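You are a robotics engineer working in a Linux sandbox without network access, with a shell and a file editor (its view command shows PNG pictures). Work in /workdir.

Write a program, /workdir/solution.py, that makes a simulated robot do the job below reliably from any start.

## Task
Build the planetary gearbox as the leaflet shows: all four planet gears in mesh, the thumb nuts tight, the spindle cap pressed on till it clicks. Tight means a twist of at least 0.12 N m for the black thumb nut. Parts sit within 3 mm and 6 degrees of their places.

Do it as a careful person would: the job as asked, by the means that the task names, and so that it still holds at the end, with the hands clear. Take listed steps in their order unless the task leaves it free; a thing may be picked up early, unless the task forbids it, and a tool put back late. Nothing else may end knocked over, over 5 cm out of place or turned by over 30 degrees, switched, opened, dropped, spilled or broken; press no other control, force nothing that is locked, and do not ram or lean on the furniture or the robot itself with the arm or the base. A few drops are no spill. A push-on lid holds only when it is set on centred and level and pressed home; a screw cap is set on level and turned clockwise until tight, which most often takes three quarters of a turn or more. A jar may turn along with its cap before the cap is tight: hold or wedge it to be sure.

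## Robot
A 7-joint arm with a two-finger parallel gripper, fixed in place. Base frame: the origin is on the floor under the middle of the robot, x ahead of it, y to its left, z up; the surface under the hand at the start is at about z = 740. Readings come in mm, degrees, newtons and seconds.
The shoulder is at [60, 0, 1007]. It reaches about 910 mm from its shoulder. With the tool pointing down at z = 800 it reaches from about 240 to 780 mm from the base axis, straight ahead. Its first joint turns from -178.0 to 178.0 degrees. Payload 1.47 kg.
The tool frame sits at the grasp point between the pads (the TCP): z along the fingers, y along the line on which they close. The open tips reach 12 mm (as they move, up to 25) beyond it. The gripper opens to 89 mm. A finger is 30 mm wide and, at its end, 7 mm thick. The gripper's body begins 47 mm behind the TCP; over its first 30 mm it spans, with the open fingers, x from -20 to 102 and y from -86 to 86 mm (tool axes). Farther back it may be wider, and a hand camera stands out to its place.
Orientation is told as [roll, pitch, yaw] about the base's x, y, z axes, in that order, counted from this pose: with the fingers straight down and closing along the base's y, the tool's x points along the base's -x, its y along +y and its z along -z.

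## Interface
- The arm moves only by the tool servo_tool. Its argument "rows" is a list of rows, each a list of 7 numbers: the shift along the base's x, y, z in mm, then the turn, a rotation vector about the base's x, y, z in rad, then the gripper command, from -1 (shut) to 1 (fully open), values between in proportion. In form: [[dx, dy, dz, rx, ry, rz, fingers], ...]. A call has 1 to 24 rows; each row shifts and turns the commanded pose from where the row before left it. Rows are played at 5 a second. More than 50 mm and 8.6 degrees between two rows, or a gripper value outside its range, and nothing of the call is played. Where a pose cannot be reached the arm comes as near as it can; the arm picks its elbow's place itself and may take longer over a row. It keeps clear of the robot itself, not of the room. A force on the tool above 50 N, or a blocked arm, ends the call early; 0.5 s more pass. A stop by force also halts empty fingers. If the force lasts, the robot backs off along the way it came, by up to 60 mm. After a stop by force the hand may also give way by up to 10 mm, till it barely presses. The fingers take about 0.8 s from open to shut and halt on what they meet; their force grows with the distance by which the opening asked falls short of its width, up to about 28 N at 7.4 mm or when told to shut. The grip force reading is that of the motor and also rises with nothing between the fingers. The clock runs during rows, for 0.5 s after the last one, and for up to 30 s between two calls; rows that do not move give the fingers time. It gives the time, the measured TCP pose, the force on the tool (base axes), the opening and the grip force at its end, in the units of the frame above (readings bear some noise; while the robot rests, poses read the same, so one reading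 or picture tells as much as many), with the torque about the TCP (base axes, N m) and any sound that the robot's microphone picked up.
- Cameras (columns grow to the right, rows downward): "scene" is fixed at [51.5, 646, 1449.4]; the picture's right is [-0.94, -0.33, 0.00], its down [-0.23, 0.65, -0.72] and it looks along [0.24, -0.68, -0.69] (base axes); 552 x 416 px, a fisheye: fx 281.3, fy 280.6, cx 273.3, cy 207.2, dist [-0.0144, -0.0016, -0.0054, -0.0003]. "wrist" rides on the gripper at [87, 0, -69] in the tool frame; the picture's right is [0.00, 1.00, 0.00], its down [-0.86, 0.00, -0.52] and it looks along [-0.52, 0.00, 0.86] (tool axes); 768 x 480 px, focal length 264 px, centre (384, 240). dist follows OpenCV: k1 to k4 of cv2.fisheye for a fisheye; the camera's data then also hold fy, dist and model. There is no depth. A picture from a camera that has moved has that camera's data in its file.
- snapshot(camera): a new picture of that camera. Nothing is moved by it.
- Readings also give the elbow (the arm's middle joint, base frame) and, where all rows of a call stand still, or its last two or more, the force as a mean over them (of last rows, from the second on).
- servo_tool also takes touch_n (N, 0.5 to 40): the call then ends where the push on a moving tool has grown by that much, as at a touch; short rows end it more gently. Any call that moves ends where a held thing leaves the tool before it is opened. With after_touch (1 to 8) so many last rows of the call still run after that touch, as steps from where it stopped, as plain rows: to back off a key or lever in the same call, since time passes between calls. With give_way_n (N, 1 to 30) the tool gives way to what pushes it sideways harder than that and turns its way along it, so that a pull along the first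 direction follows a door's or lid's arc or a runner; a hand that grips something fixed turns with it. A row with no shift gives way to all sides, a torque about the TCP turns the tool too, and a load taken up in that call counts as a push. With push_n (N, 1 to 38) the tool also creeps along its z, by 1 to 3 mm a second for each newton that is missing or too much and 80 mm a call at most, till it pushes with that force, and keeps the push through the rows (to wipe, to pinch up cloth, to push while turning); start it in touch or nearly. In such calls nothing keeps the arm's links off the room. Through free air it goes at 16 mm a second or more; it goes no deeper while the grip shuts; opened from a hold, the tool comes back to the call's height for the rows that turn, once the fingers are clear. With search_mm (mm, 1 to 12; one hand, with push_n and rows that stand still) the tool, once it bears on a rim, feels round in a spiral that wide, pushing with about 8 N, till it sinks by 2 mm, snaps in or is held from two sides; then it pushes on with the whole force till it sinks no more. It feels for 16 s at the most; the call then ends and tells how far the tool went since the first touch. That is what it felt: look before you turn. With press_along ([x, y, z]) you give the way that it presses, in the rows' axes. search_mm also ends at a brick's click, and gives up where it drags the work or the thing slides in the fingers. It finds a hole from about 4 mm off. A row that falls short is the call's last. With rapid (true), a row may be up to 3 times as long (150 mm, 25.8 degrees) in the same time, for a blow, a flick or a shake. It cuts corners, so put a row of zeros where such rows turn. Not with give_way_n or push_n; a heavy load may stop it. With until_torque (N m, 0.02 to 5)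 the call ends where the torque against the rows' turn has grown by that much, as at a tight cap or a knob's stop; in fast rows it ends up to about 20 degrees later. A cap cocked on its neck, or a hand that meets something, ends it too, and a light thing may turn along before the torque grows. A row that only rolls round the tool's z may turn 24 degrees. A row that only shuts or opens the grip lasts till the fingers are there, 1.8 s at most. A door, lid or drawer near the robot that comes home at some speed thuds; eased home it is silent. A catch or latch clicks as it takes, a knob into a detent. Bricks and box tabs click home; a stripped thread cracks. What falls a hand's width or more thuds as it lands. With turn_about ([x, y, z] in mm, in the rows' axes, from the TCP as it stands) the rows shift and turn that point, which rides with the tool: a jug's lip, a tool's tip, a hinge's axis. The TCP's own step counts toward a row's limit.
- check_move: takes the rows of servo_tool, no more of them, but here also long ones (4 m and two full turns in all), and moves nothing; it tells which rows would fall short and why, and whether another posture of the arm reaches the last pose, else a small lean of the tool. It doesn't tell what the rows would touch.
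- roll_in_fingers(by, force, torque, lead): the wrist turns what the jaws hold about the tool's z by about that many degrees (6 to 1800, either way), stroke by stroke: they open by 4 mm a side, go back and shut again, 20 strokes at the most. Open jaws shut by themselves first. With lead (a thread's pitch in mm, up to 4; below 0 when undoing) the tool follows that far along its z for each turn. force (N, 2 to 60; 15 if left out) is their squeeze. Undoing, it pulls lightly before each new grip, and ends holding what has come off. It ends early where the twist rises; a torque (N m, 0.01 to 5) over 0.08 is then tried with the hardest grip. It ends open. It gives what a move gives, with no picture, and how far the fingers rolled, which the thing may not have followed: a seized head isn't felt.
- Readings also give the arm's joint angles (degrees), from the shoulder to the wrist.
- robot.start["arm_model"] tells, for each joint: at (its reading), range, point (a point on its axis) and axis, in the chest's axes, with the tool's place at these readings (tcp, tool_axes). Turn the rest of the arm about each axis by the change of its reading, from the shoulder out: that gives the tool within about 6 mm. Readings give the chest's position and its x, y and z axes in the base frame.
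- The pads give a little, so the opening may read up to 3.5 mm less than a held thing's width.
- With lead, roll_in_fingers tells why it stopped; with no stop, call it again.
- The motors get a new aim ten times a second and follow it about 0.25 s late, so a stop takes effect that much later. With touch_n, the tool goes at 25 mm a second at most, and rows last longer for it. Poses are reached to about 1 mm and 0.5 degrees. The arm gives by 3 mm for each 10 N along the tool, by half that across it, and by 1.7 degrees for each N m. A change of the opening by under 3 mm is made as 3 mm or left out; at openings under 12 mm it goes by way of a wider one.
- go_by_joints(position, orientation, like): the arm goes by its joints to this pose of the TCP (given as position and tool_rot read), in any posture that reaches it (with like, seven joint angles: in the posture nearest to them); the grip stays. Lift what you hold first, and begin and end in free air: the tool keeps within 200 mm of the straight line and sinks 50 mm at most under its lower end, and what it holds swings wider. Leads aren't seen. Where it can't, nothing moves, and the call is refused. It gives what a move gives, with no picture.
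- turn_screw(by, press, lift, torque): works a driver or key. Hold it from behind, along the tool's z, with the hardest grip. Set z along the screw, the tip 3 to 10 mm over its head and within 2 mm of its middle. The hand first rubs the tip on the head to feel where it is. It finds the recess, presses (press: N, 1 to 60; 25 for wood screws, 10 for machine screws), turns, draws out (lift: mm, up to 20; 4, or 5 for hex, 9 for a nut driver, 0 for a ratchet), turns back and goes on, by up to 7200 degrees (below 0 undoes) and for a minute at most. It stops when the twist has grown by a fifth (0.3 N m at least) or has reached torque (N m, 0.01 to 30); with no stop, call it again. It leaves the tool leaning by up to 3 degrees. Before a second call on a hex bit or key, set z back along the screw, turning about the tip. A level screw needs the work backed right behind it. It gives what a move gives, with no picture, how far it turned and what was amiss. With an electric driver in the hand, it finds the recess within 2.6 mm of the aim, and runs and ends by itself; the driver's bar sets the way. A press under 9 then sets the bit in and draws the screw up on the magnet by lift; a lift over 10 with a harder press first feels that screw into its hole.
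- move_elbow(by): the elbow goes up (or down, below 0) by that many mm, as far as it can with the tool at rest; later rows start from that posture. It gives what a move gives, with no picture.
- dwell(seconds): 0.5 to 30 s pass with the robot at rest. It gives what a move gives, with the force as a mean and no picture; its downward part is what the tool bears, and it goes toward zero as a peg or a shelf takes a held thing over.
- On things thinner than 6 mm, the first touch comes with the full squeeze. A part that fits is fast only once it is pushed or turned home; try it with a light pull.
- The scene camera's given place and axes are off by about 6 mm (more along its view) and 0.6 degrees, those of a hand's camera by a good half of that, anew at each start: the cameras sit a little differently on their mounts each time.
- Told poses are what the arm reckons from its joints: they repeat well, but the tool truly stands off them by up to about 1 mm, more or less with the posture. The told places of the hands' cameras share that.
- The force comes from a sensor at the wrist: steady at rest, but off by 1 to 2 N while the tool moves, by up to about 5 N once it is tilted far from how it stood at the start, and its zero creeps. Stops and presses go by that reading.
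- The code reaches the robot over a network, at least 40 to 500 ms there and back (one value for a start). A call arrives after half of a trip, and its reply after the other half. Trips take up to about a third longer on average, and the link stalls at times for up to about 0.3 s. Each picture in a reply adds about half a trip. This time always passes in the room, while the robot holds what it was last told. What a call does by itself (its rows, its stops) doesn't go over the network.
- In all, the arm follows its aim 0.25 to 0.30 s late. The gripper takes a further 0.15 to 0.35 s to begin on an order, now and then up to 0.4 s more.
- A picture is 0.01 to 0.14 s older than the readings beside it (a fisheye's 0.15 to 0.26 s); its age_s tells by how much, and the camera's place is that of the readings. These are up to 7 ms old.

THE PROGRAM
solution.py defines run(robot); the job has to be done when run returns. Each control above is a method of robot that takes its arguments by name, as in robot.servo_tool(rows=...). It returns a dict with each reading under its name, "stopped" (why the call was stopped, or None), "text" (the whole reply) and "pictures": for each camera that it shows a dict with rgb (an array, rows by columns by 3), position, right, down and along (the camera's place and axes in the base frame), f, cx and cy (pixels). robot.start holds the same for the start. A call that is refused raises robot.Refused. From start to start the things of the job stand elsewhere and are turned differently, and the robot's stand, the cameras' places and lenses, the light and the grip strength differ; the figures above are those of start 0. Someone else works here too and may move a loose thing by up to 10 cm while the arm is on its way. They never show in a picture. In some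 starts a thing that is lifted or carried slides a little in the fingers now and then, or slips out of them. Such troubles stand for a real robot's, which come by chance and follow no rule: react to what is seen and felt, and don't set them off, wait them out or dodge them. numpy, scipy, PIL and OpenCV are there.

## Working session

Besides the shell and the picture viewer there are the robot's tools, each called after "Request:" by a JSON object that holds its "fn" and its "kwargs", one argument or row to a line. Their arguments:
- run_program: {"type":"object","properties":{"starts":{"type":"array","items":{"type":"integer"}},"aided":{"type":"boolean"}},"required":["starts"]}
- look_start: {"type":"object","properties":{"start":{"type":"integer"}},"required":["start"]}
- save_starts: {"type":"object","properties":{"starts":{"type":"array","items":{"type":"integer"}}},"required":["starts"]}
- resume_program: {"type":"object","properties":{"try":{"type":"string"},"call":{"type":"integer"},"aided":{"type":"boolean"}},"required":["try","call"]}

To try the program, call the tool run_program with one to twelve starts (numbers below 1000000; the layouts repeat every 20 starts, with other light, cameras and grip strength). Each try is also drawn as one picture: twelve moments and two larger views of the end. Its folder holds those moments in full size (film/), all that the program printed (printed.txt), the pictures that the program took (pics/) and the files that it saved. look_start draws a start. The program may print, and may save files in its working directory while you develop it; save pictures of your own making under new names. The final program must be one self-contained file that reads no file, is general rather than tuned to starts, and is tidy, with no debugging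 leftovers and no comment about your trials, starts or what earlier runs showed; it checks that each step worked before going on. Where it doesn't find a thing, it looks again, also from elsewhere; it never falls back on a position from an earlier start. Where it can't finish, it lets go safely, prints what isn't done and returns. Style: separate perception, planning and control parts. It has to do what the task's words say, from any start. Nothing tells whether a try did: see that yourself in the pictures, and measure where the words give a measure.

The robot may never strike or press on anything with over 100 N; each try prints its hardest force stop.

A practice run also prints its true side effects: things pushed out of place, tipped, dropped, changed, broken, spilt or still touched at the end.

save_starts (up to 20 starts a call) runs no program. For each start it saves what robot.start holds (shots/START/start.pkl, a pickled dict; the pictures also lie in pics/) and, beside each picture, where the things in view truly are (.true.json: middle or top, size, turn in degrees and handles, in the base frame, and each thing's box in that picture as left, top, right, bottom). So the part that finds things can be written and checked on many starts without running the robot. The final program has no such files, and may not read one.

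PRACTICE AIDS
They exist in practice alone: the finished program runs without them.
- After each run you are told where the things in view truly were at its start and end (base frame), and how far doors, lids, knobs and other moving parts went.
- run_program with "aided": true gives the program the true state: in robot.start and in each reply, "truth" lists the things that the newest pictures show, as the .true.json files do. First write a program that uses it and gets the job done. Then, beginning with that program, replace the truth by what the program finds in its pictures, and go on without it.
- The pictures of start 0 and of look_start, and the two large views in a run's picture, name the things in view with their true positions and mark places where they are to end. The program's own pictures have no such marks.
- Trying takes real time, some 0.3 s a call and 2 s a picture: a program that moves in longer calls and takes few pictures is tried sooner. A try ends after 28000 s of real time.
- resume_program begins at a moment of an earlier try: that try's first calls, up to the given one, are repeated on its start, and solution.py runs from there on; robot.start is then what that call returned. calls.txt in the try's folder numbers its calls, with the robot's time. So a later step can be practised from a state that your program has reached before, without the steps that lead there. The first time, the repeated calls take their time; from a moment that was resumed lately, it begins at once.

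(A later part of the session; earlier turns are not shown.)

```bash
cd /workdir; cat src/50_plan.py
```

```text
# =============================================================================
# Planning: reach, clearance, routes and grips
# =============================================================================

class Linkage:
    """The arm's joints, to tell which tool poses it reaches with its elbow up."""

    def __init__(self, start):
        model = start["arm_model"]
        chest = Pose(start["chest position"], np.transpose(start["chest axes"]))
        self.rest, self.limits = np.array(model["at"]), np.array(model["range"])
        self.points, self.axes = chest(model["point"]), unit(model["axis"]) @ chest.R.T
        self.tool = chest @ Pose(model["tcp"], Rotation.from_matrix(np.transpose(model["tool_axes"])).as_matrix())
        self.shoulder = self.points[1]

    def forward(self, joints):
        turns = Rotation.from_rotvec(self.axes * np.radians(joints - self.rest)[:, None]).as_matrix()
        moved, points, axes = Pose(), [], []
        for point, axis, rotation in zip(self.points, self.axes, turns):
            points.append(moved(point))
            axes.append(moved.R @ axis)
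            moved = moved @ Pose(point - rotation @ point, rotation)
        return moved @ self.tool, np.array(points), np.array(axes)

    def bearing(self, point):
        return heading(point - self.shoulder)

    def distance(self, point):
        return np.linalg.norm((point - self.shoulder)[:2])

    def attitude(self, tool):
        """The tool's lean (a rotation vector) and the side of its camera, both seen from the shoulder."""
        local = turn(UP, -self.bearing(tool.p)) @ tool.R
        lean = swing(-UP, local[:, 2])
        return turn_vector(lean), heading(lean.T @ local[:, 0])

    def posed(self, point, side, lean=(0, 0, 0)):
        return Pose(point, turn(UP, self.bearing(point)) @ Rotation.from_rotvec(lean).as_matrix() @ tool_down(side))

    def posture(self, tool):
        """The joint angles for this tool pose, or None if it is out of easy reach."""
        if np.linalg.norm(tool([0, 0, -247]) - self.shoulder) > 722:
            return None
        joints = np.array([self.bearing(tool.p), 10, 0, 100, 0, 80, -self.attitude(tool)[1]])
        free = [0, 1, 3, 4, 5, 6]
        for _ in range(40):
            reached, points, axes = self.forward(joints)
            error = reached.step_to(tool) * [1, 1, 1, 300, 300, 300]
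            if np.linalg.norm(error) < 0.5:
                wrist = points[5] - self.shoulder
                inside = np.all((joints > self.limits[:, 0] + 12) & (joints < self.limits[:, 1] - 12))
                clear = np.linalg.norm(wrist[:2]) > 170 and points[5, 2] > BOARD_Z + 75
                return joints if inside and clear and np.linalg.norm(wrist) < 642 else None
            jacobian = np.c_[np.cross(axes, reached.p - points), 300 * axes][free].T
            step = np.degrees(np.linalg.solve(jacobian.T @ jacobian + 100 * np.eye(6), jacobian.T @ error))
            joints[free] += step * min(1, 20 / np.abs(step).max())
        return None

    def within_reach(self, tool):
        """This pose, drawn in towards the shoulder as far as the arm's length demands."""
        outward = towards(self.bearing(tool.p))
        for _ in range(80):
            wrist = tool([0, 0, -247]) - self.shoulder
            across = wrist - tool.axis * (wrist @ tool.axis)
            if np.linalg.norm(wrist - 76 * unit(across)) < 643:
                break
            tool = tool.shifted(-2 * outward)
        return tool


class Bench:
    """What is known to stand on the table."""

    LEAFLET_LEAN, LEAFLET_TOP = 0.3, TABLE_Z + LEAFLET_HEIGHT + 10

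    def __init__(self):
        self.built, self.loose, self.boards, self.leaflet = [], [], [], None

    @property
    def things(self):
        return self.built + self.loose

    @property
    def base(self):
        return self.built[0]

    @property
    def area(self):
        """An outline round the boards, with room for the second one if only one was found."""
        return hull(*self.boards) if len(self.boards) > 1 else circle(480, self.boards[0].mean(0))

    def move_base(self, base):
        """Takes the base, and all that is fitted to it, to a new pose."""
        change = base.pose @ self.base.pose.inverse()
        self.built = [thing.at(change @ thing.pose) for thing in self.built]

    def fitted(self, kind):
        return [thing for thing in self.built if thing.kind == kind]

    def ground(self, points, margin=0.0):
        height = np.full(np.shape(points)[:-1], TABLE_Z)
        for board in self.boards:
            height[outside(board, points) < margin] = BOARD_Z
        return height

    def leaflet_gap(self, tool, opening):
        if self.leaflet is None:
            return np.inf
        corners = tool(box_corners(hand_boxes(opening)).reshape(-1, 3))
        gaps = outside(self.leaflet, corners) + self.LEAFLET_LEAN * (corners[:, 2] - TABLE_Z)
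        return np.maximum(gaps, corners[:, 2] - self.LEAFLET_TOP).min()

    def clearance(self, tool, opening, skip=None):
        """The hand's least distance from anything, up to 6 mm; its bulky parts are given a margin."""
        fingers, bulk = finger_boxes(opening), np.vstack([PALM, CAMERA_HOUSING]) + [[-2], [2]]
        boxes = np.vstack([fingers, bulk])
        corners = tool(box_corners(boxes).reshape(-1, 3))
        tips = tool(np.linspace(*box_corners(fingers[::len(FINGER)])[:, [[1, 3], [5, 7]]].swapaxes(0, 1), 7))
        lowest = np.vstack([corners, tips.reshape(-1, 3)])
        least = min(6.0, self.leaflet_gap(tool, opening) - 8, (lowest[:, 2] - self.ground(lowest, 3)).min() + 1)
        local = tool.inverse()
        for thing in self.things:
            if thing is not skip and least > 0:
                bound = np.hypot(thing.shape.radius, thing.shape.height / 2) + 6
                near = boxes[[box_distance(box[None], local(thing.middle[None]))[0] < bound for box in boxes]]
                points = thing.skin[thing.skin[:, 2] > corners[:, 2].min() - 6]
                if len(near) and len(points):
                    least = min(least, box_distance(near, local(points)).min())
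        return least

    def headroom(self, tool, opening, held=None):
        """How far the tool has to rise to pass safely over what stands near."""
        points = tool(box_corners(hand_boxes(opening)).reshape(-1, 3))
        if held:
            points = np.vstack([points, (tool @ held.pose)(held.shape.corners[::4])])
        rise = BOARD_Z + 46 - points[:, 2].min()
        for thing in self.things:
            near = np.linalg.norm(points[:, :2] - thing.middle[:2], axis=1) < thing.shape.radius + 50
            if near.any():
                rise = max(rise, thing.pose(thing.shape.corners)[:, 2].max() + 12 - points[near, 2].min())
        return max(rise, 0.0)


def clear_of_leaflet(bench, tool, opening):
    for _ in range(20):
        if bench.leaflet_gap(tool, opening) > 20:
            break
        tool = tool.shifted(8 * unit(np.r_[tool.p[:2] - bench.leaflet.mean(0), 0]))
    return tool


def route(linkage, bench, start, goal, opening, held=None):
    """Waypoints over everything on the table.

    The wrist never turns through its stop, and a leaning tool is set upright on the way, so that it cannot flip.
    """
    knots = [np.r_[pose.p, np.degrees(lean), side] for pose in (start, goal) for lean, side in [linkage.attitude(pose)]]
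    if np.linalg.norm(knots[1] - knots[0]) > 40:
        upright = [1, 1, 1, 0, 0, 0, 1]
        knots = [knots[0], *(k * upright for k in knots if np.linalg.norm(k[3:6]) > 14), knots[1]]
    way = [start]
    for first, last in zip(knots, knots[1:]):
        change = last - first
        count = int(max(np.linalg.norm(change[:3]) / 40, np.linalg.norm(change[3:]) / 7.5)) + 1
        for share in np.arange(1, count + 1) / count:
            point, lean, side = np.split(first + share * change, [3, 6])
            if share < 1:
                point = point + towards(linkage.bearing(point)) * max(0, 250 - linkage.distance(point))
            way.append(linkage.posed(point, side[0], np.radians(lean)))
    rises = ndimage.maximum_filter1d([bench.headroom(pose, opening, held) for pose in way], 3)
    way = [linkage.within_reach(pose.shifted(rise * UP)) for pose, rise in zip(way, rises)]
    return [way[0], *(clear_of_leaflet(bench, pose, opening) for pose in way[1:-1]), way[-1], goal]


class Handle:
    """A place to take a part: its middle, its width and top, and the height that the fingertips stay above."""

    def __init__(self, width, floor, top, centre=(0, 0), sides=range(0, 360, 15), offsets=(0, 4, -4), cost=0.0):
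        self.width, self.floor, self.top, self.centre = width, floor, top, np.r_[centre[:2], 0.0]
        self.sides, self.offsets, self.cost = sides, offsets, cost


class Grip:
    """The tool's pose in the frame of a part, and the width between the pads."""

    SLACK = 9.0

    def __init__(self, pose, width, cost):
        self.pose, self.width, self.cost = pose, width, cost

    @property
    def opening(self):
        return self.width + self.SLACK


HANDLES = {
    "bearing": [Handle(21.6, 1.2, 7, offsets=(0,))],
    "carrier": [Handle(60, 0.8, 6, offsets=(0, 6, -6))],
    "ring": [handle for stud in STUDS for handle in (
        Handle(17, 14, 38.6, stud, [heading(-stud)], (-9,)),
        Handle(17, 28, 38.6, stud, [heading(stud) + 90, heading(stud) - 90], (0,), cost=1.5),
        Handle(17, 14, 38.6, stud, [heading(stud)], (9,), cost=2.5))],
    "sun": [Handle(18, 20.5, 33.8)],
    "planet": [Handle(13.8, 15, 22.7, offsets=(0, 3, -3, 6, -6))],
    "bracket": [handle for stud in STUDS for handle in (
        Handle(19.2, 1.2, 7.5, 35 * unit(stud), [heading(-stud)], (0,)),
        Handle(19.2, 1.2, 7.5, 35 * unit(stud), [heading(stud)], (0,), cost=2),
        Handle(19.2, 1.2, 7.5, 50 * unit(stud), [heading(-stud)], (0,), cost=2))],
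    "nut": [Handle(24.3, 4, 14, offsets=(0, 5, -5)), Handle(24.3, 7.5, 14, offsets=(0, 5, -5), cost=0.5)],
    "crank": [Handle(26, 1.2, 8, sides=(0, 180), offsets=(0, 6, -6)), Handle(15, 11, 30, (30, 0), cost=3)],
    "cap": [Handle(17.9, 4, 13)],
}
WAISTS = {"planet": [(27.6, 7)], "sun": [(18, 25), (18, 31), (27.6, 7)], "nut": [(24.3, 9.7)], "cap": [(17.9, 7)],
          "bearing": [(21.6, 3.5)], "carrier": [(60, 3)]}  # (width, height) of where a round part may be taken askew
STEADY = {"planet": 40, "sun": 25, "nut": 15, "cap": 25, "bearing": 40, "carrier": 40}  # it falls back upright from this tilt


def upright_grips(kind):
    """Grips with the tool along the part's axis, or leaning a little."""
    for handle in HANDLES[kind]:
        for side in handle.sides:
            for lean in (0, 6, -6, 12, -12):
                axes = tool_down(side) @ turn([0, 1, 0], lean)
                for offset in handle.offsets:
                    bite = handle.floor + 15 * abs(axes[2, 0]) - offset * axes[2, 0]
                    if handle.top - bite > 3.3:
                        point = handle.centre + bite * UP + axes @ [offset, 0, -tip_depth(handle.width)]
                        yield Grip(Pose(point, axes), handle.width, handle.cost + abs(lean) / 3 + abs(offset) / 15)


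def widest_between_pads(shape, tool, width):
    """The width of what comes between the pads when they shut on a part, all in the part's frame."""
    x, y, z = tool.inverse()(shape.skin).T
    return 2 * np.abs(y[(np.abs(x) < 16) & (z < tip_depth(width) + 1)]).max(initial=0)


def askew_grips(part):
    """Grips across the waist of a round part, with the tool within about 30 degrees of straight down."""
    down = part.pose.R.T @ -UP
    sides = [Pose.level((0, 0, 0), side) for side in heading(down) + np.arange(0, 360, 15)]
    for (width, height), lean in product(WAISTS.get(part.kind, ()), range(-175, 181, 5)):
        axes = tool_down(0) @ turn([0, 1, 0], lean)
        upright = [side for side in sides if side(axes[:, 2]) @ down > 0.85]
        for offset, bite in ((0, 9), (0, 6), (5, 6), (-5, 6), (9, 5), (-9, 5)) if upright else ():
            pose = Pose(height * UP + axes @ [offset, 0, bite - tip_depth(width)], axes)
            if widest_between_pads(part.shape, pose, width) < width + 1.4:
                for side in upright:
                    yield Grip(side @ pose, width, 1 + abs(offset) / 9 + 4 * abs(side(axes[:, 1]) @ down))


class Planner:
    """Chooses where to look from, how to take a part and how to put it down."""

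    def __init__(self, linkage, bench):
        self.linkage, self.bench = linkage, bench
        self.failed = []  # tool poses at which a part could not be taken

    def lookout(self, bearing, lean):
        """A tool pose high over the table, leaning outwards."""
        point = np.r_[self.linkage.shoulder[:2], TABLE_Z + 350] + 480 * towards(bearing)
        return self.linkage.posed(point, 0, np.radians([0, -lean, 0]))

    def viewpoint(self, spot, height, side=0.0, aside=0.0):
        """A tool pose from which the camera sees a spot from above, clear of the fingers."""
        tool = self.linkage.posed(np.r_[spot[:2], TABLE_Z + height], side) @ Pose([-25, aside, 0])
        tool = tool.shifted(self.bench.headroom(tool, FULL_OPENING) * UP)
        return self.linkage.within_reach(clear_of_leaflet(self.bench, tool, FULL_OPENING))

    def search_spots(self, near):
        """Spots that cover the boards and the table round them, beginning at `near`."""
        spots = near[:2] + 150 * (np.indices((13, 13)).reshape(2, -1).T - 6)
        spots = [spot for spot in spots[outside(self.bench.area, spots) < 130]
                 if 250 < self.linkage.distance(np.r_[spot, 0]) < 780]
        return [near[:2], *sorted(spots, key=lambda spot: np.linalg.norm(spot - near[:2]) or np.inf)]

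    def strain(self, tool):
        """A cost for wrist angles far from the middle of their range."""
        lean, side = self.linkage.attitude(tool)
        lean = np.degrees(np.linalg.norm(lean))
        return (side / 100) ** 2 + (lean / 35) ** 2 if abs(side) < 155 and lean < 66 else np.inf

    def reaches(self, tool):
        """Whether the arm gets there with its wrist clear of everything."""
        joints = self.linkage.posture(tool)
        if joints is None:
            return False
        wrist = self.linkage.forward(joints)[1][5]
        return all(np.linalg.norm(thing.middle - wrist) > 75 + thing.shape.radius for thing in self.bench.things)

    def tightness(self, tool, openings, retreat, skip=None):
        """A cost for a tight fit of the hand; infinite if it would touch something or is out of reach."""
        least = np.inf
        for pose, opening in [(tool, opening) for opening in openings] + [(tool.shifted(retreat / 2), openings[0])]:
            least = min(least, self.bench.clearance(pose, opening, skip))
            if least < 0.4:
                return np.inf
        return 6 / least - 1 if self.reaches(tool) and self.reaches(tool.shifted(retreat)) else np.inf

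    def best_grip(self, part, grips, onward, hope=lambda grip: 0.0):
        """The cheapest grip, or None; `onward` gives the cost of putting the part down, which is at least `hope`."""
        def first_cost(grip):
            tool = part.pose @ grip.pose
            repeated = sum(shift < 40 and angle < 25 for shift, angle in map(tool.gap_to, self.failed))
            return grip.cost + self.strain(tool) + 8 * repeated

        best, least = None, 60.0
        for bound, cost, grip in sorted(((cost + hope(grip), cost, grip) for grip in grips for cost in [first_cost(grip)]),
                                        key=lambda entry: entry[0]):
            if bound >= least:
                break
            tool = part.pose @ grip.pose
            if best is None or cost + onward(grip) < least:
                cost += self.tightness(tool, (grip.opening, grip.width), -30 * tool.axis, part)
                if cost < least and cost + onward(grip) < least:
                    best, least = grip, cost + onward(grip)
        return best

    def seating(self, grip, seats, rise, known):
        """(cost, seat) for the best of a part's seats with this grip; `known` keeps what was worked out before."""
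        best = np.inf, None
        for seat in seats:
            tool = seat @ grip.pose
            key = (grip.width, *np.round(np.r_[tool.p * 3, tool.R[:, 0] * 50, tool.axis * 50]).astype(int))
            if key not in known:
                known[key] = self.strain(tool), None
            strain, tightness = known[key]
            if strain < best[0]:
                if tightness is None:
                    tightness = self.tightness(tool, (grip.width + 7, grip.width), rise * UP)
                    known[key] = strain, tightness
                best = min(best, (strain + tightness, seat), key=lambda entry: entry[0])
        return best

    def direct_grip(self, part, seats, rise):
        """The best grip for taking a part straight to its seat, or None."""
        known = {}
        return self.best_grip(part, upright_grips(part.kind), lambda grip: self.seating(grip, seats, rise, known)[0])

    def free_spots(self, part):
        """Places on the boards with room to set a part down, the best first."""
        shares = np.indices((11, 11)).reshape(2, -1).T / 10
        spots = np.vstack([b[0] + shares @ [b[1] - b[0], b[3] - b[0]] for b in self.bench.boards])
        spots = spots[np.min([outside(board, spots) for board in self.bench.boards], 0) < -part.shape.radius - 15]
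        room = np.min([np.linalg.norm(spots - thing.middle[:2], axis=1) - thing.shape.radius
                       for thing in self.bench.things if thing is not part], 0) - part.shape.radius
        cost = (0.15 * np.abs(np.linalg.norm(spots - self.linkage.shoulder[:2], axis=1) - 520)
                + 0.03 * np.linalg.norm(spots - part.middle[:2], axis=1) - np.minimum(room, 60))
        chosen = []
        for spot in spots[room > 8][np.argsort(cost[room > 8])]:
            if all(np.linalg.norm(spot - other[:2]) > 50 for other in chosen):
                chosen.append(np.r_[spot, BOARD_Z])
        return chosen[:5]

    def stances(self, part, grip):
        """(cost, pose over the origin) to release a part in: so that it comes to stand, or else as it lay."""
        steady, lean = STEADY.get(part.kind, 5), angle_between(grip.pose.axis, -UP)
        upright = [(3 * (tip / steady) ** 2 + ((lean - tip) / 35) ** 2, turn(np.cross(grip.pose.axis, -UP), tip))
                   for tip in range(0, steady + 1, 5) if 0 <= lean - tip + 1e-6 < 66]
        for cost, rotation in upright + [(25, part.pose.R)] * int(part.pose.tilt > 40):
            pose = Pose(-rotation @ [0, 0, part.shape.height / 2], rotation)
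            foot = part.at(pose).foot
            drop = max(0, foot + 1.5 - (pose @ grip.pose)(box_corners(hand_boxes(grip.width)))[..., 2].min())
            if drop < 7:
                yield cost + drop / 2, pose.shifted((drop - foot) * UP)

    def resting(self, part, grip, spots):
        """(cost, pose) for setting a part down on a free spot with this grip."""
        options = []
        for cost, stance in sorted(self.stances(part, grip), key=lambda entry: entry[0])[:3]:
            for rank, spot in enumerate(spots):
                for yaw in range(0, 360, 30):
                    pose = Pose.level(spot, yaw) @ stance
                    askance = abs(wrap(heading(pose.axis) - self.linkage.bearing(spot))) / 20 * (cost >= 25)
                    options.append((cost + rank / 4 + askance + self.strain(pose @ grip.pose) / 2, pose))
        for cost, pose in sorted(options, key=lambda entry: entry[0])[:60]:
            tool = pose @ grip.pose
            if cost < np.inf and self.tightness(tool, (grip.opening, grip.width), -30 * tool.axis, part) < 6:
                return cost, pose
        return np.inf, None

    def as_held(self, part, grip):
        """A pose on a free spot in which the tool points straight down, however the part sits in it."""
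        spot = self.free_spots(part)[0]
        tool = self.linkage.posed(spot, 0)
        lowest = min(part.at(tool @ grip.pose.inverse()).foot, BOARD_Z - tip_depth(grip.width) - 1.5)
        return tool.shifted((BOARD_Z - lowest) * UP) @ grip.pose.inverse()

    def restaging_grip(self, part):
        """The best grip for setting a part down upright or handier, or None."""
        spots, hopes, costs = self.free_spots(part), {}, {}

        def family(grip):
            """Grips that differ only by a turn about the part's axis are put down alike."""
            return grip.width, *np.round(np.r_[grip.pose.R[2] * 50, grip.pose.inverse().p]).astype(int)

        def hope(grip):
            if family(grip) not in hopes:
                hopes[family(grip)] = min((cost for cost, _ in self.stances(part, grip)), default=np.inf)
            return hopes[family(grip)]

        def onward(grip):
            if family(grip) not in costs:
                costs[family(grip)] = self.resting(part, grip, spots)[0]
            return costs[family(grip)]

        return self.best_grip(part, [*upright_grips(part.kind), *askew_grips(part)], onward, hope)
```

```bash
cd /workdir; cat src/60_arm.py src/70_scout.py
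```

```text
# =============================================================================
# Control
# =============================================================================

class Setback(Exception):
    """A step did not work, but may if it is tried again."""


class Defeat(Exception):
    """The job cannot go on."""


class Arm:
    """Moves the tool and the fingers, and takes pictures."""

    TOOL_AT_ZERO = np.diag([-1.0, 1.0, -1.0])
    STILL = np.zeros(6)

    def __init__(self, robot, linkage, bench):
        self.robot, self.linkage, self.bench = robot, linkage, bench
        self.reading, self.mount = robot.start, Mount()
        self.pose = self.measured  # where the tool was last sent or seen, which is steadier than a reading
        self.fingers, self.clicked = 1.0, False
        self.held, self.held_width = None, 0.0  # the part between the fingers, at its pose in the tool's frame
        self.taken = Pose()  # that pose when the part was taken or last slid

    @property
    def measured(self):
        axes = Rotation.from_euler("xyz", self.reading["tool_rot"], degrees=True).as_matrix()
        return Pose(self.reading["position"], axes @ self.TOOL_AT_ZERO)

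    @property
    def side(self):
        return self.linkage.attitude(self.pose)[1]

    @property
    def twist(self):
        return self.reading["torque"][2]

    @property
    def opening(self):
        return self.reading["grip_width"]

    @property
    def stop(self):
        return self.reading.get("stopped") or ""

    def call(self, control, goal=None, **arguments):
        """Runs a control of the robot that should leave the tool at `goal`; tells whether it ran to its end."""
        try:
            self.reading = getattr(self.robot, control)(**arguments)
        except self.robot.Refused as refusal:
            raise Setback(f"the robot refused a move ({refusal})") from None
        self.pose = goal if goal and not self.stop and self.is_at(goal) else self.measured
        self.clicked |= any(sound in str(self.reading.get("heard")) for sound in ("snap", "click"))
        if self.held and self.opening < self.held_width - 5:
            raise Setback(f"the {self.held.kind} slipped out of the fingers")
        return not self.stop

    def play(self, steps, **options):
        for first in range(0, len(steps), 24):
            batch = steps[first:first + 24]
            rows = [[*map(float, step), self.fingers] for step in batch]
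            if not self.call("servo_tool", reduce(Pose.nudged, batch, self.pose), rows=rows, **options):
                return False
        return True

    def follow(self, way, stride=45.0, rest=1, **options):
        """Goes through the waypoints in straight lines; tells whether nothing stopped it."""
        steps = []
        for start, goal in zip([self.pose, *way], way):
            shift, angle = start.gap_to(goal)
            count = int(max(shift / stride, angle / 8.4)) + 1
            if shift > 0.05 or angle > 0.02:
                steps += [start.step_to(goal) / count] * count
        return self.play(steps + [self.STILL] * rest, **options)

    def is_at(self, goal):
        shift, angle = self.measured.gap_to(goal)
        return shift < 5 and angle < 2.5

    def travel(self, goal, opening=None):
        """Goes to a pose by a route over the things on the table, setting the fingers on the way."""
        if opening is not None:
            self.fingers = self.command(opening)
        for _ in range(2):
            way = route(self.linkage, self.bench, self.pose, goal, self.opening, self.held)
            self.follow(way, 21 if self.held else 45, rest=2)
            if self.is_at(goal):
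                return
            self.play([self.STILL] * 3)
            self.regain_posture()
        raise Setback("the arm did not get where it was sent")

    def swing_to(self, goal):
        """Goes to a pose high over the table by the joints, into the posture with the elbow up."""
        orientation = Rotation.from_matrix(goal.R @ self.TOOL_AT_ZERO).as_euler("xyz", degrees=True)
        posture = self.linkage.posture(goal)
        self.call("go_by_joints", position=goal.p.tolist(), orientation=orientation.tolist(),
                  **({} if posture is None else {"like": posture.tolist()}))

    def regain_posture(self):
        """Goes up and into the usual posture, with the tool pointing down."""
        high = np.r_[self.linkage.shoulder[:2], TABLE_Z + 340] + 430 * towards(self.linkage.bearing(self.pose.p))
        self.rise(80)
        self.follow([self.linkage.within_reach(Pose(high, self.pose.R))])
        self.swing_to(self.linkage.posed(high, 0))

    def feel(self, goal, force, stride=5.0):
        """Goes slowly towards a pose; tells whether it got there without a touch of that force."""
        return self.follow([goal], stride, touch_n=force)

    def spiral(self, force, width):
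        """Feels round for a hole while pressing down."""
        self.play([self.STILL] * 3, push_n=force, search_mm=width, press_along=[0, 0, -1])
        self.pose = self.measured

    def rise(self, height):
        return self.follow([self.linkage.within_reach(self.pose.shifted(height * UP))], 20)

    def lift_clear(self):
        """Rises straight up until the hand, and what it holds, is above everything near."""
        self.rise(max(self.bench.headroom(self.pose, self.opening, self.held), 5))

    def roll(self, angle, step, advance=0.0, **options):
        """Rolls about the tool's axis (clockwise from behind) in rows of at most `step`, advancing along it."""
        count = int(np.ceil(abs(angle) / step))
        axis = self.pose.axis
        return self.play([np.r_[advance * axis, np.radians(angle) * axis] / count] * count, **options)

    @staticmethod
    def command(opening):
        return float(np.clip(2 * opening / FULL_OPENING - 1, -1, 1))

    def open_to(self, opening):
        self.held, self.fingers = None, self.command(opening)
        self.play([self.STILL] * 2)

    def close_on(self, width):
        """Grips with the full force; tells whether the fingers met something of about that width."""
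        self.open_to(width - 12 if width > 30 else 0)
        self.held_width = self.opening
        return -3.5 < self.opening - width < 3

    def look(self):
        picture = self.robot.snapshot(camera="wrist")["pictures"]["wrist"]
        self.mount.learn(self.measured, camera_pose(picture))
        view = View(picture, self.mount, self.opening)
        self.pose = view.tool
        return view


# =============================================================================
# The job: looking round
# =============================================================================

class Scout:
    """Takes the camera to where it is needed and keeps what is known of the bench up to date."""

    SURE, LIKELY = 0.6, 0.46  # supports of a fit
    SLIDE = (1.3, 1.3, 2.2, 3.5, 3.5, 3.5)  # a held part that seems to have moved less than this has not slid

    def __init__(self, arm, planner, bench):
        self.arm, self.planner, self.bench = arm, planner, bench
        self.overviews, self.overview, self.tint = [], None, None

    def survey(self):
        """Finds the boards and the leaflet from high up."""
        for bearings, lean in (((60, 20, -20, -60), 12), ((-40, 0, 40, 80), 32)):
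            for bearing in bearings:
                self.arm.swing_to(self.planner.lookout(bearing, lean))
                self.overviews.append(self.arm.look())
            self.draw_overview()
            if len(self.bench.boards) >= 2:
                return
        if not self.bench.boards:
            raise Defeat("the boards with the parts were not found")

    def draw_overview(self):
        self.tint = table_tint(self.overviews)
        chart = Chart(self.overviews, (-200, -900), (1150, 1000), 4.0, self.tint)
        self.bench.boards = chart.boards()
        if self.bench.boards:
            self.bench.leaflet = chart.leaflet(self.bench.boards)
            area = self.bench.area
            self.overview = Chart(self.overviews, area.min(0) - 130, area.max(0) + 130, 2.0, self.tint)
            self.bench.boards = max(self.overview.boards(), self.bench.boards, key=len)

    def look_from(self, tool):
        self.arm.travel(tool, None if self.arm.held else FULL_OPENING)
        return self.arm.look()

    def close_up(self, spot, side=0.0, height=110.0):
        """Two views of a spot, far enough apart to tell depths."""
        poses = [self.planner.viewpoint(spot, height, side, aside) for aside in (55, -55)]
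        return [self.look_from(pose) for pose in sorted(poses, key=lambda pose: self.arm.pose.gap_to(pose)[0])]

    def neighbours(self, spot, skip=None):
        return [thing for thing in self.bench.things
                if thing is not skip and np.linalg.norm(thing.middle[:2] - spot[:2]) < thing.shape.radius + 90]

    def inspect(self, kind, spot):
        """The part of this kind at a spot, or None; where the views leave doubt, it looks from another side too."""
        others, best = self.neighbours(spot), None
        on_base = any(thing.kind == "base" and np.linalg.norm(thing.middle[:2] - spot[:2]) < 95 for thing in others)
        highest_foot = TABLE_Z + 75 if on_base and len(self.bench.built) > 1 else BOARD_Z + 9
        for side in (0, 70):
            found = locate(self.close_up(spot, side), kind, spot, others, self.tint, highest_foot)
            if found is None or any(np.linalg.norm(found.middle - thing.middle) < 9 for thing in others):
                break
            best = found if best is None or found.support > best.support else best
            if not 0.36 < found.support < self.SURE:
                break
            spot = found.middle
        return best if best and best.support > self.LIKELY else None

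    def charts(self, near):
        """Charts to seek a part in: the overview, unless it has moved since, then new ones from ever farther off."""
        if near is None:
            yield self.overview
            near = self.bench.loose[-1].middle if self.bench.loose else np.mean(self.bench.boards, (0, 1))
        for spot in self.planner.search_spots(near):
            view = self.look_from(self.planner.viewpoint(spot, 190))
            yield Chart([view], spot - 170, spot + 170, 1.5, self.tint)

    def find(self, kind, near=None):
        """A part of this kind that is not yet known; `near` is where it was lost."""
        checked, doubtful = [], []
        for count, chart in enumerate(self.charts(near)):
            distance = np.linalg.norm(chart.grid - self.planner.linkage.shoulder[:2], axis=2)
            allowed = (distance > 200) & (distance < 830) & (outside(self.bench.area, chart.grid) < 200)
            if self.bench.leaflet is not None:
                allowed &= chart.beside([self.bench.leaflet]) > 10
            if near is None and self.bench.built:
                allowed &= chart.beside([self.bench.base.pose(self.bench.base.shape.corners[:4])[:, :2]]) > 2
            for spot in chart.sightings(kind, self.bench.things, allowed)[:2]:
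                if all(np.linalg.norm(spot - other) > 12 for other in checked):
                    checked.append(spot)
                    found = self.inspect(kind, spot)
                    if found and found.support > self.SURE:
                        return found
                    doubtful += [found] if found else []
            if doubtful and count >= 8:
                break
        if doubtful:
            return best_of(doubtful)
        raise Defeat(f"a {kind} is nowhere to be seen")

    def find_base(self):
        """Finds the base, and from several views of it how the camera really sits on the hand."""
        base = self.find("base")
        self.bench.built = [base]
        turned = [self.planner.linkage.posed(base.pose([0, 0, 120]), side) @ Pose([-20, 0, 0]) for side in (-100, 0, 100)]
        views = self.close_up(base.middle) + [self.look_from(pose) for pose in turned]
        base = base.at(Pose.level([*base.pose.p[:2], TABLE_Z], base.pose.yaw))
        for rounds in (LOOSE_FIT, WIDE_FIT, NEAR_FIT):
            level = Pose.level([*base.pose.p[:2], TABLE_Z], base.pose.yaw)
            base = fit(views, base, STANDING, rounds=rounds, prior=level, calibrate=True)
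        self.bench.built = [flattened(best_turned(views, base, STANDING, ()), TABLE_Z)]
        self.draw_overview()

    def take_stock(self, kinds):
        """Finds the loose parts, the plainest to see first."""
        for kind in sorted(kinds, key=["bracket", "crank", "cap", "nut", "carrier", "ring", "sun", "planet", "bearing"].index):
            self.bench.loose.append(self.find(kind))

    def refit(self, view, thing, spread, others, axes=np.eye(3)):
        """A thing fitted close to where it should be, or farther off if that fits clearly better."""
        near = fit([view], thing, spread, others, NEAR_FIT, axes=axes)
        if near.support > 0.62:
            return near
        wide = fit([view], thing, np.multiply(spread, np.where(np.array(spread) < 1, 1, 2.5)), others, axes=axes)
        return wide if wide.support > near.support + 0.03 else near

    def check_held(self, view):
        """Measures how the part sits between the fingers; tells whether it is still as it was taken."""
        arm, tool, others = self.arm, view.tool, self.neighbours(view.tool.p)
        taken = arm.held.at(tool @ arm.taken)
        found = self.refit(view, taken, IN_HAND, others, tool.R)
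        if found.support < self.LIKELY:
            slid = [taken.at(tool @ arm.taken.turned(turn([0, 1, 0], lean), 20 * UP).shifted(sag * UP))
                    for lean in (-20, 0, 20) for sag in (0, 5)]
            found = best_of([found] + [self.refit(view, start, IN_HAND, others, tool.R) for start in slid])
        change = arm.taken.step_to(tool.inverse() @ found.pose)
        firm = found.support < 0.38 or np.all(np.abs(np.r_[change[:3], np.degrees(change[3:])]) < self.SLIDE)
        if firm:
            found = fit([view], taken, FIRM, others, NEAR_FIT, axes=tool.R)
        arm.held = found.at(tool.inverse() @ found.pose)
        arm.taken = arm.taken if firm else arm.held.pose
        return firm

    def check_built(self, view):
        """Measures where the base stands and how the gears are turned; tells whether the base was in the view."""
        held = [self.arm.held.at(view.tool @ self.arm.held.pose)] if self.arm.held else []
        base = self.refit(view, self.bench.base, SETTLED, self.bench.built[1:] + held)
        if base.support < self.LIKELY:
            return False
        self.bench.move_base(flattened(base, TABLE_Z))
        for index, thing in enumerate(self.bench.built):
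            if thing.kind in ("carrier", "sun") and not self.bench.fitted("crank"):
                found = self.refit(view, thing, TURNING, [t for t in self.bench.built if t is not thing] + held)
                if found.support > 0.42:
                    self.bench.built[index] = flattened(found, thing.pose.p[2])
        return True

    def find_base_again(self):
        built, self.bench.built = self.bench.built, self.bench.built[1:]
        try:
            base = self.find("base", built[0].middle)
        finally:
            self.bench.built = built
        self.bench.move_base(flattened(base, TABLE_Z))
```

```bash
cd /workdir; cat src/80_job.py
```

```text
# =============================================================================
# The job: building
# =============================================================================

STEPS = ["bearing", "carrier", "ring", "sun"] + ["planet"] * 4 + ["bracket"] + ["nut"] * 3 + ["crank", "cap"]

# Height of each seat over the table, and how far above its seat a part first meets what it goes onto.
SEAT_HEIGHT = {"bearing": 10, "carrier": 17, "ring": 10, "sun": 23, "planet": 23, "bracket": 48.8, "nut": 56.4,
               "crank": 57, "cap": 66}
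ENTRY = {"bearing": 66, "carrier": 59, "ring": 52.4, "sun": 53, "planet": 18.2, "bracket": 16.2, "nut": 6,
         "crank": 8, "cap": 10}
TOOTH_HEIGHT = 14.0
PITCH, THREAD_LENGTH = 1.0, 5.5
TIGHT = 0.12  # N m


def seats(bench, kind):
    """The poses in which the next part of this kind is in its place."""
    base = bench.base.pose
    spot, yaw, count = base([0, 0, SEAT_HEIGHT[kind]]), 0.0, len(bench.fitted(kind))

    def turned(part):
        return wrap(bench.fitted(part)[0].pose.yaw - base.yaw, PERIOD[part])

    if kind == "sun":
        yaw = wrap(4 * turned("carrier"), 30)
    elif kind == "planet":
        by_ring, by_sun = 15 - 2 * turned("carrier"), 15 + 2 * turned("carrier") - turned("sun")
        spot, yaw = bench.fitted("carrier")[0].pose(PINS[count] + 6 * UP), by_ring + wrap(by_sun - by_ring, 30) / 2
    elif kind == "nut":
        spot = base(STUDS[count] + SEAT_HEIGHT[kind] * UP)
    elif kind == "crank":
        yaw = turned("sun")
    return [Pose.level(spot, base.yaw + yaw + extra) for extra in range(0, 360, PERIOD[kind] or 15)]


def nudges(kind, left):
    """Small turns and shifts that may free a part which sticks this far over its seat."""
    turns = [np.r_[0, 0, 0, 0, 0, np.radians(angle)] for angle in (5, -5, 10, -10)]
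    near, far = ([np.r_[radius * towards(angle), 0, 0, 0] for angle in (0, 180, 60, 240, 120, 300)] for radius in (0.8, 1.5))
    if kind == "planet" and abs(left - TOOTH_HEIGHT) < 2.2:
        return turns + near
    if kind == "crank":
        return turns[:2] + near + far
    return far if left > ENTRY[kind] - 2 else near


def in_place(seen, part):
    askew = part.kind == "crank" and abs(wrap(seen.pose.yaw - part.pose.yaw)) > 4
    return np.linalg.norm(seen.middle - part.middle) < 2.7 and seen.pose.tilt < 6 and not askew


class Builder:
    """Puts the parts on the base one after another."""

    ATTEMPTS = 8
    SEATED = 2.0  # a part that stops less than this above its seat is home
    STROKE = 145.0  # the wrist turns a nut from this angle to its negative

    def __init__(self, robot):
        self.bench, self.linkage = Bench(), Linkage(robot.start)
        self.arm = Arm(robot, self.linkage, self.bench)
        self.planner = Planner(self.linkage, self.bench)
        self.scout = Scout(self.arm, self.planner, self.bench)
        self.steps = list(STEPS)
        self.missing = []  # (kind, where it was lost)
        self.faults = []

    def build(self):
        self.persist(self.scout.survey)
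        self.persist(self.scout.find_base)
        self.persist(self.take_stock)
        while self.steps:
            self.planner.failed = []
            self.persist(lambda: self.install(self.steps[0]))
            self.steps.pop(0)

    def persist(self, step):
        """Runs a step until it works."""
        for _ in range(self.ATTEMPTS):
            try:
                self.tidy_up()
                return step()
            except Setback as setback:
                reason = str(setback)
                print(f"Trying again: {reason}.")
        raise Defeat(reason)

    def take_stock(self):
        known = [thing.kind for thing in self.bench.loose]
        self.scout.take_stock([kind for index, kind in enumerate(STEPS) if STEPS[:index].count(kind) >= known.count(kind)])

    def tidy_up(self):
        """Empties the hand and finds again the parts that were lost."""
        held = self.arm.held
        if held and self.arm.opening < self.arm.held_width - 5:
            self.missing.append((held.kind, (self.arm.pose @ held.pose).p))
            self.arm.held = None
            self.arm.lift_clear()
        elif held:
            self.arm.lift_clear()
            self.set_down()
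        while self.missing:
            self.bench.loose.append(self.scout.find(*self.missing[0]))
            self.missing.pop(0)

    def install(self, kind):
        """Takes a part to its place, first setting it upright or handier where no grip serves both ends."""
        for _ in range(4):
            part, grip, direct = self.choose(kind)
            self.take(part, grip)
            seat = self.seat_for_held() if direct else None
            if seat is not None:
                return self.put_on(seat)
            self.set_down()
            self.tidy_up()
        raise Setback(f"the {kind} could not be brought into a grip that fits it")

    def choose(self, kind):
        """(part, grip, whether that grip also seats it) for the easiest part of a kind."""
        parts = sorted((thing for thing in self.bench.loose if thing.kind == kind), key=lambda thing: thing.pose.tilt)
        for part in parts:
            grip = self.planner.direct_grip(part, seats(self.bench, kind), ENTRY[kind] + 20)
            if grip:
                return part, grip, True
        for part in parts:
            grip = self.planner.restaging_grip(part)
            if grip:
                return part, grip, False
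        self.forget(parts[0])
        raise Setback(f"the hand cannot get at the {kind}")

    def forget(self, part):
        self.bench.loose.remove(part)
        self.missing.append((part.kind, part.middle))

    def take(self, part, grip):
        """Picks a part up, after a look from just above it."""
        arm, tool = self.arm, part.pose @ grip.pose
        arm.travel(self.linkage.within_reach(tool.shifted(-60 * tool.axis)), grip.opening)
        spread = STANDING if part.pose.tilt < 1 else LYING
        seen = self.scout.refit(arm.look(), part, spread, self.scout.neighbours(part.middle, part))
        if seen.support < 0.4:
            self.planner.failed.append(tool)
            self.forget(part)
            raise Setback(f"the {part.kind} is no longer where it was")
        tool = seen.pose @ grip.pose
        arm.follow([tool.shifted(-25 * tool.axis)], 20)
        arm.feel(tool, 5)
        if arm.measured.gap_to(tool)[0] > 3.5 or not arm.close_on(grip.width):
            self.planner.failed.append(tool)
            arm.open_to(max(grip.opening, arm.opening + 7))
            arm.follow([self.linkage.within_reach(arm.pose.shifted(-50 * tool.axis))], 20)
            for thing in sorted(self.bench.loose, key=lambda thing: np.linalg.norm(thing.middle - part.middle))[:1]:
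                self.forget(thing)
            raise Setback(f"the fingers did not get round the {part.kind}")
        self.bench.loose.remove(part)
        arm.taken = arm.pose.inverse() @ seen.pose
        arm.taken.p[1] -= (arm.taken @ grip.pose).p[1]
        arm.held = seen.at(arm.taken)
        arm.lift_clear()
        self.scout.check_held(arm.look())

    def grip_on_held(self):
        return Grip(self.arm.held.pose.inverse(), self.arm.held_width, 0)

    def set_down(self):
        """Puts the held part on a free spot of a board."""
        arm, grip = self.arm, self.grip_on_held()
        part = arm.held.at(arm.pose @ arm.held.pose)
        pose = self.planner.resting(part, grip, self.planner.free_spots(part))[1]
        if pose is None:
            pose = self.planner.as_held(part, grip)
        tool = pose @ grip.pose
        arm.travel(tool.shifted(20 * UP))
        arm.feel(tool.shifted(-UP), 4, 3)
        arm.open_to(grip.opening)
        self.missing.append((part.kind, part.at(pose).middle))
        arm.follow([self.linkage.within_reach(arm.pose.shifted(-30 * tool.axis + 5 * UP))], 15)

    def seat_for_held(self):
        """The seat that suits the part as it really sits in the fingers, or None."""
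        kind = self.arm.held.kind
        if angle_between(self.arm.held.pose.axis, -UP) > 20:
            return None
        return self.planner.seating(self.grip_on_held(), seats(self.bench, kind), ENTRY[kind] + 20, {})[1]

    def tool_for(self, pose):
        return pose @ self.arm.held.pose.inverse()

    def aim(self, seat):
        """Holds the part over its seat, measures both anew and gives the seat as it now is."""
        arm = self.arm
        for _ in range(3):
            tool = self.tool_for(seat)
            arm.travel(self.linkage.within_reach(tool.shifted(self.bench.headroom(tool, arm.opening, arm.held) * UP)))
            view = arm.look()
            firm = self.scout.check_held(view)
            if not self.scout.check_built(view):
                self.scout.find_base_again()
            elif firm:
                return min(seats(self.bench, arm.held.kind), key=lambda pose: pose.gap_to(seat)[1])
            if self.seat_for_held() is None:
                break
            seat = min(seats(self.bench, arm.held.kind), key=lambda pose: pose.gap_to(seat)[1])
        raise Setback(f"the {arm.held.kind} could not be lined up with its place")

    def height_over(self, seat):
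        return (self.arm.measured @ self.arm.held.pose).p[2] - seat.p[2]

    def lower(self, pose, start, force, stride=3.0):
        """Lowers the held part from `start` over a pose until it touches; tells how far over the pose it stopped."""
        tool = self.tool_for(pose)
        self.arm.follow([tool.shifted(start * UP)], 10, rest=2)
        self.arm.feel(tool.shifted(-4 * UP), force, stride)
        return self.height_over(pose)

    def work_in(self, seat, left):
        """Frees a part that has stopped short of its seat by setting it down again a little turned or aside."""
        while left > self.SEATED:
            stuck = left
            for nudge in [np.zeros(6), *nudges(self.arm.held.kind, left)]:
                left = self.lower(seat.nudged(nudge), left + 1.5, 8 if nudge.any() else 13, 2.0)
                if left < max(stuck - 2, self.SEATED):
                    seat = seat.nudged(nudge)
                    break
            else:
                break
        return left

    def insert(self, seat):
        """Lowers the held part onto its seat, and gives that seat."""
        kind = self.arm.held.kind
        for attempt in range(3):
            seat = self.aim(seat)
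            left = self.lower(seat, ENTRY[kind] + 4, 6)
            if attempt or left < ENTRY[kind] - 2 or kind == "crank":
                left = self.work_in(seat, left)
            if left > self.SEATED and attempt == 2:
                self.arm.spiral(10, 3)
                self.arm.feel(self.arm.pose.shifted(-(self.height_over(seat) + 3) * UP), 8, 3)
                left = self.height_over(seat)
            if left < self.SEATED:
                return seat
            self.arm.lift_clear()
        raise Setback(f"the {kind} did not go down onto its seat")

    def put_on(self, seat):
        """Fits the held part.  A nut is checked by its twist and the cap by its click, all others by a look."""
        kind = self.arm.held.kind
        if kind in ("nut", "cap"):
            self.let_go(Thing(kind, self.fasten_nut(seat) if kind == "nut" else self.press_cap(seat)))
        else:
            seat = self.insert(seat)
            self.let_go(Thing(kind, self.set_crank(seat) if kind == "crank" else seat))
            self.confirm()

    def set_crank(self, seat):
        """Turns the seated crank to where the leaflet shows it."""
        arm, shown = self.arm, Pose.level(seat.p, self.bench.base.pose.yaw)
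        for _ in range(3):
            crank = self.scout.refit(arm.look(), arm.held.at(arm.measured @ arm.held.pose), SEATED, self.bench.built)
            angle = wrap(shown.yaw - crank.pose.yaw)
            if abs(angle) < 1.5:
                break
            arm.follow([arm.pose.turned(turn(UP, angle * share), seat.p) for share in np.linspace(0.2, 1, 5)], touch_n=8)
        return shown

    def press_cap(self, seat):
        """Sets the cap on the spindle and presses it with the shut fingertips until it clicks."""
        arm = self.arm
        arm.clicked = False
        for _ in range(3):
            seat = self.aim(seat)
            if self.lower(seat, ENTRY["cap"] + 4, 6) < ENTRY["cap"] - 1.5:
                break
            arm.lift_clear()
        else:
            raise Setback("the cap did not go onto the spindle")
        top = seat([0, 0, arm.held.shape.height])
        tool = self.linkage.posed(top + tip_depth(0) * UP, arm.side)
        arm.open_to(arm.opening + 7)
        arm.follow([tool.shifted(16 * UP)], 10)
        arm.open_to(0)
        for force in (15, 25, 35):
            arm.feel(tool.shifted(-(3 + 0.3 * force) * UP), force, 2.0)
            arm.follow([tool.shifted(12 * UP)], 10)
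            if arm.clicked:
                return seat
        self.missing.append(("cap", top))
        raise Setback("the cap did not click")

    def let_go(self, part):
        arm = self.arm
        arm.open_to(arm.held_width + 7)
        self.bench.built.append(part)
        arm.rise(max(self.bench.headroom(arm.pose, arm.opening), TABLE_Z + 125 - arm.pose.p[2]))

    def confirm(self):
        """Checks that the part fitted last has stayed in its place."""
        view = self.arm.look()
        self.scout.check_built(view)
        part = self.bench.built.pop()
        seen = self.scout.refit(view, part, SEATED, self.bench.built)
        if seen.support < 0.4 or not in_place(seen, part):
            seen = self.scout.inspect(part.kind, part.middle)
        if seen and not in_place(seen, part):
            self.bench.loose.append(seen)
            raise Setback(f"the {part.kind} does not sit in its place")
        self.bench.built.append(part)

    def fasten_nut(self, seat):
        """Sets the held nut on its stud and starts it, then runs it down and tightens it."""
        arm = self.arm
        seat = self.aim(min(seats(self.bench, "nut"),
                            key=lambda pose: abs(self.linkage.attitude(self.tool_for(pose))[1] - self.STROKE + 8)))
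        if abs(self.lower(seat, ENTRY["nut"] + 4, 5, 2.0) - ENTRY["nut"]) > 3.5:
            raise Setback("the nut did not land on its stud")
        start, side = arm.pose.shifted(-1.2 * UP), arm.side
        arm.follow([start.turned(turn(UP, -angle), seat.p).shifted(-angle / 360 * PITCH * UP)
                    for angle in np.arange(0, side + self.STROKE, 8)], until_torque=0.1)
        twist = self.run_down(seat, arm.held_width, THREAD_LENGTH - (side - arm.side) / 360 * PITCH)
        if twist < TIGHT / 2:
            self.give_up_nut(seat, "the nut did not take the thread")
        if twist < TIGHT:
            self.faults.append(f"a thumb nut took a twist of only {twist:.2f} N m")
        return seat

    def run_down(self, seat, width, left):
        """Turns a nut that stands `left` over its seat, stroke by stroke; gives the greatest twist that it bore."""
        arm, sweep, twist = self.arm, 2 * self.STROKE, 0.0
        for _ in range(12):
            self.regrip(seat.shifted(max(left, 0) * UP), width)
            free = arm.roll(sweep, 23.5 if left > 1.3 else 12.1, sweep / 360 * PITCH, until_torque=TIGHT / 2)
            left -= (self.STROKE - arm.side) / 360 * PITCH
            if not free and left < 2:
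                twist = max(twist, self.tighten(seat, width))
            if twist > 1.25 * TIGHT:
                break
        return twist

    def regrip(self, pose, width):
        """Lets go of the nut at this pose, turns the wrist back and grips it again."""
        arm = self.arm
        arm.open_to(width + 9)
        arm.roll(arm.side - self.STROKE, 23.5)
        arm.follow([self.linkage.posed(pose([0, 0, 8 + tip_depth(width)]), self.STROKE)])
        if not arm.close_on(width):
            self.give_up_nut(pose, "the nut came off its stud")

    def tighten(self, seat, width):
        """Turns the seated nut on in small steps, till the fingers slide on it; gives the greatest twist."""
        arm, twists = self.arm, []
        self.regrip(seat, width)
        for _ in range(16):
            arm.roll(5, 2.5)
            twists.append(arm.twist)
        arm.open_to(width + 9)
        return max(twists) - arm.twist

    def give_up_nut(self, pose, reason):
        self.arm.open_to(2 * SHAPES["nut"].radius + 9)
        self.arm.rise(40)
        self.missing.append(("nut", pose.p))
        raise Setback(reason)

    def withdraw(self):
        """Sets down what the hand still holds and takes the arm away."""
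        try:
            if self.arm.held and self.arm.opening > self.arm.held_width - 5:
                self.arm.lift_clear()
                self.set_down()
            self.arm.held = None
            self.arm.regain_posture()
        except Setback as setback:
            print(f"The arm could not withdraw: {setback}.")


def run(robot):
    builder = Builder(robot)
    try:
        builder.build()
        print(f"All parts are fitted, but {'; '.join(builder.faults)}." if builder.faults else "The gearbox is built.")
    except Defeat as defeat:
        print(f"Stopped: {defeat}. Not fitted: {', '.join(builder.steps)}.")
    builder.withdraw()
```

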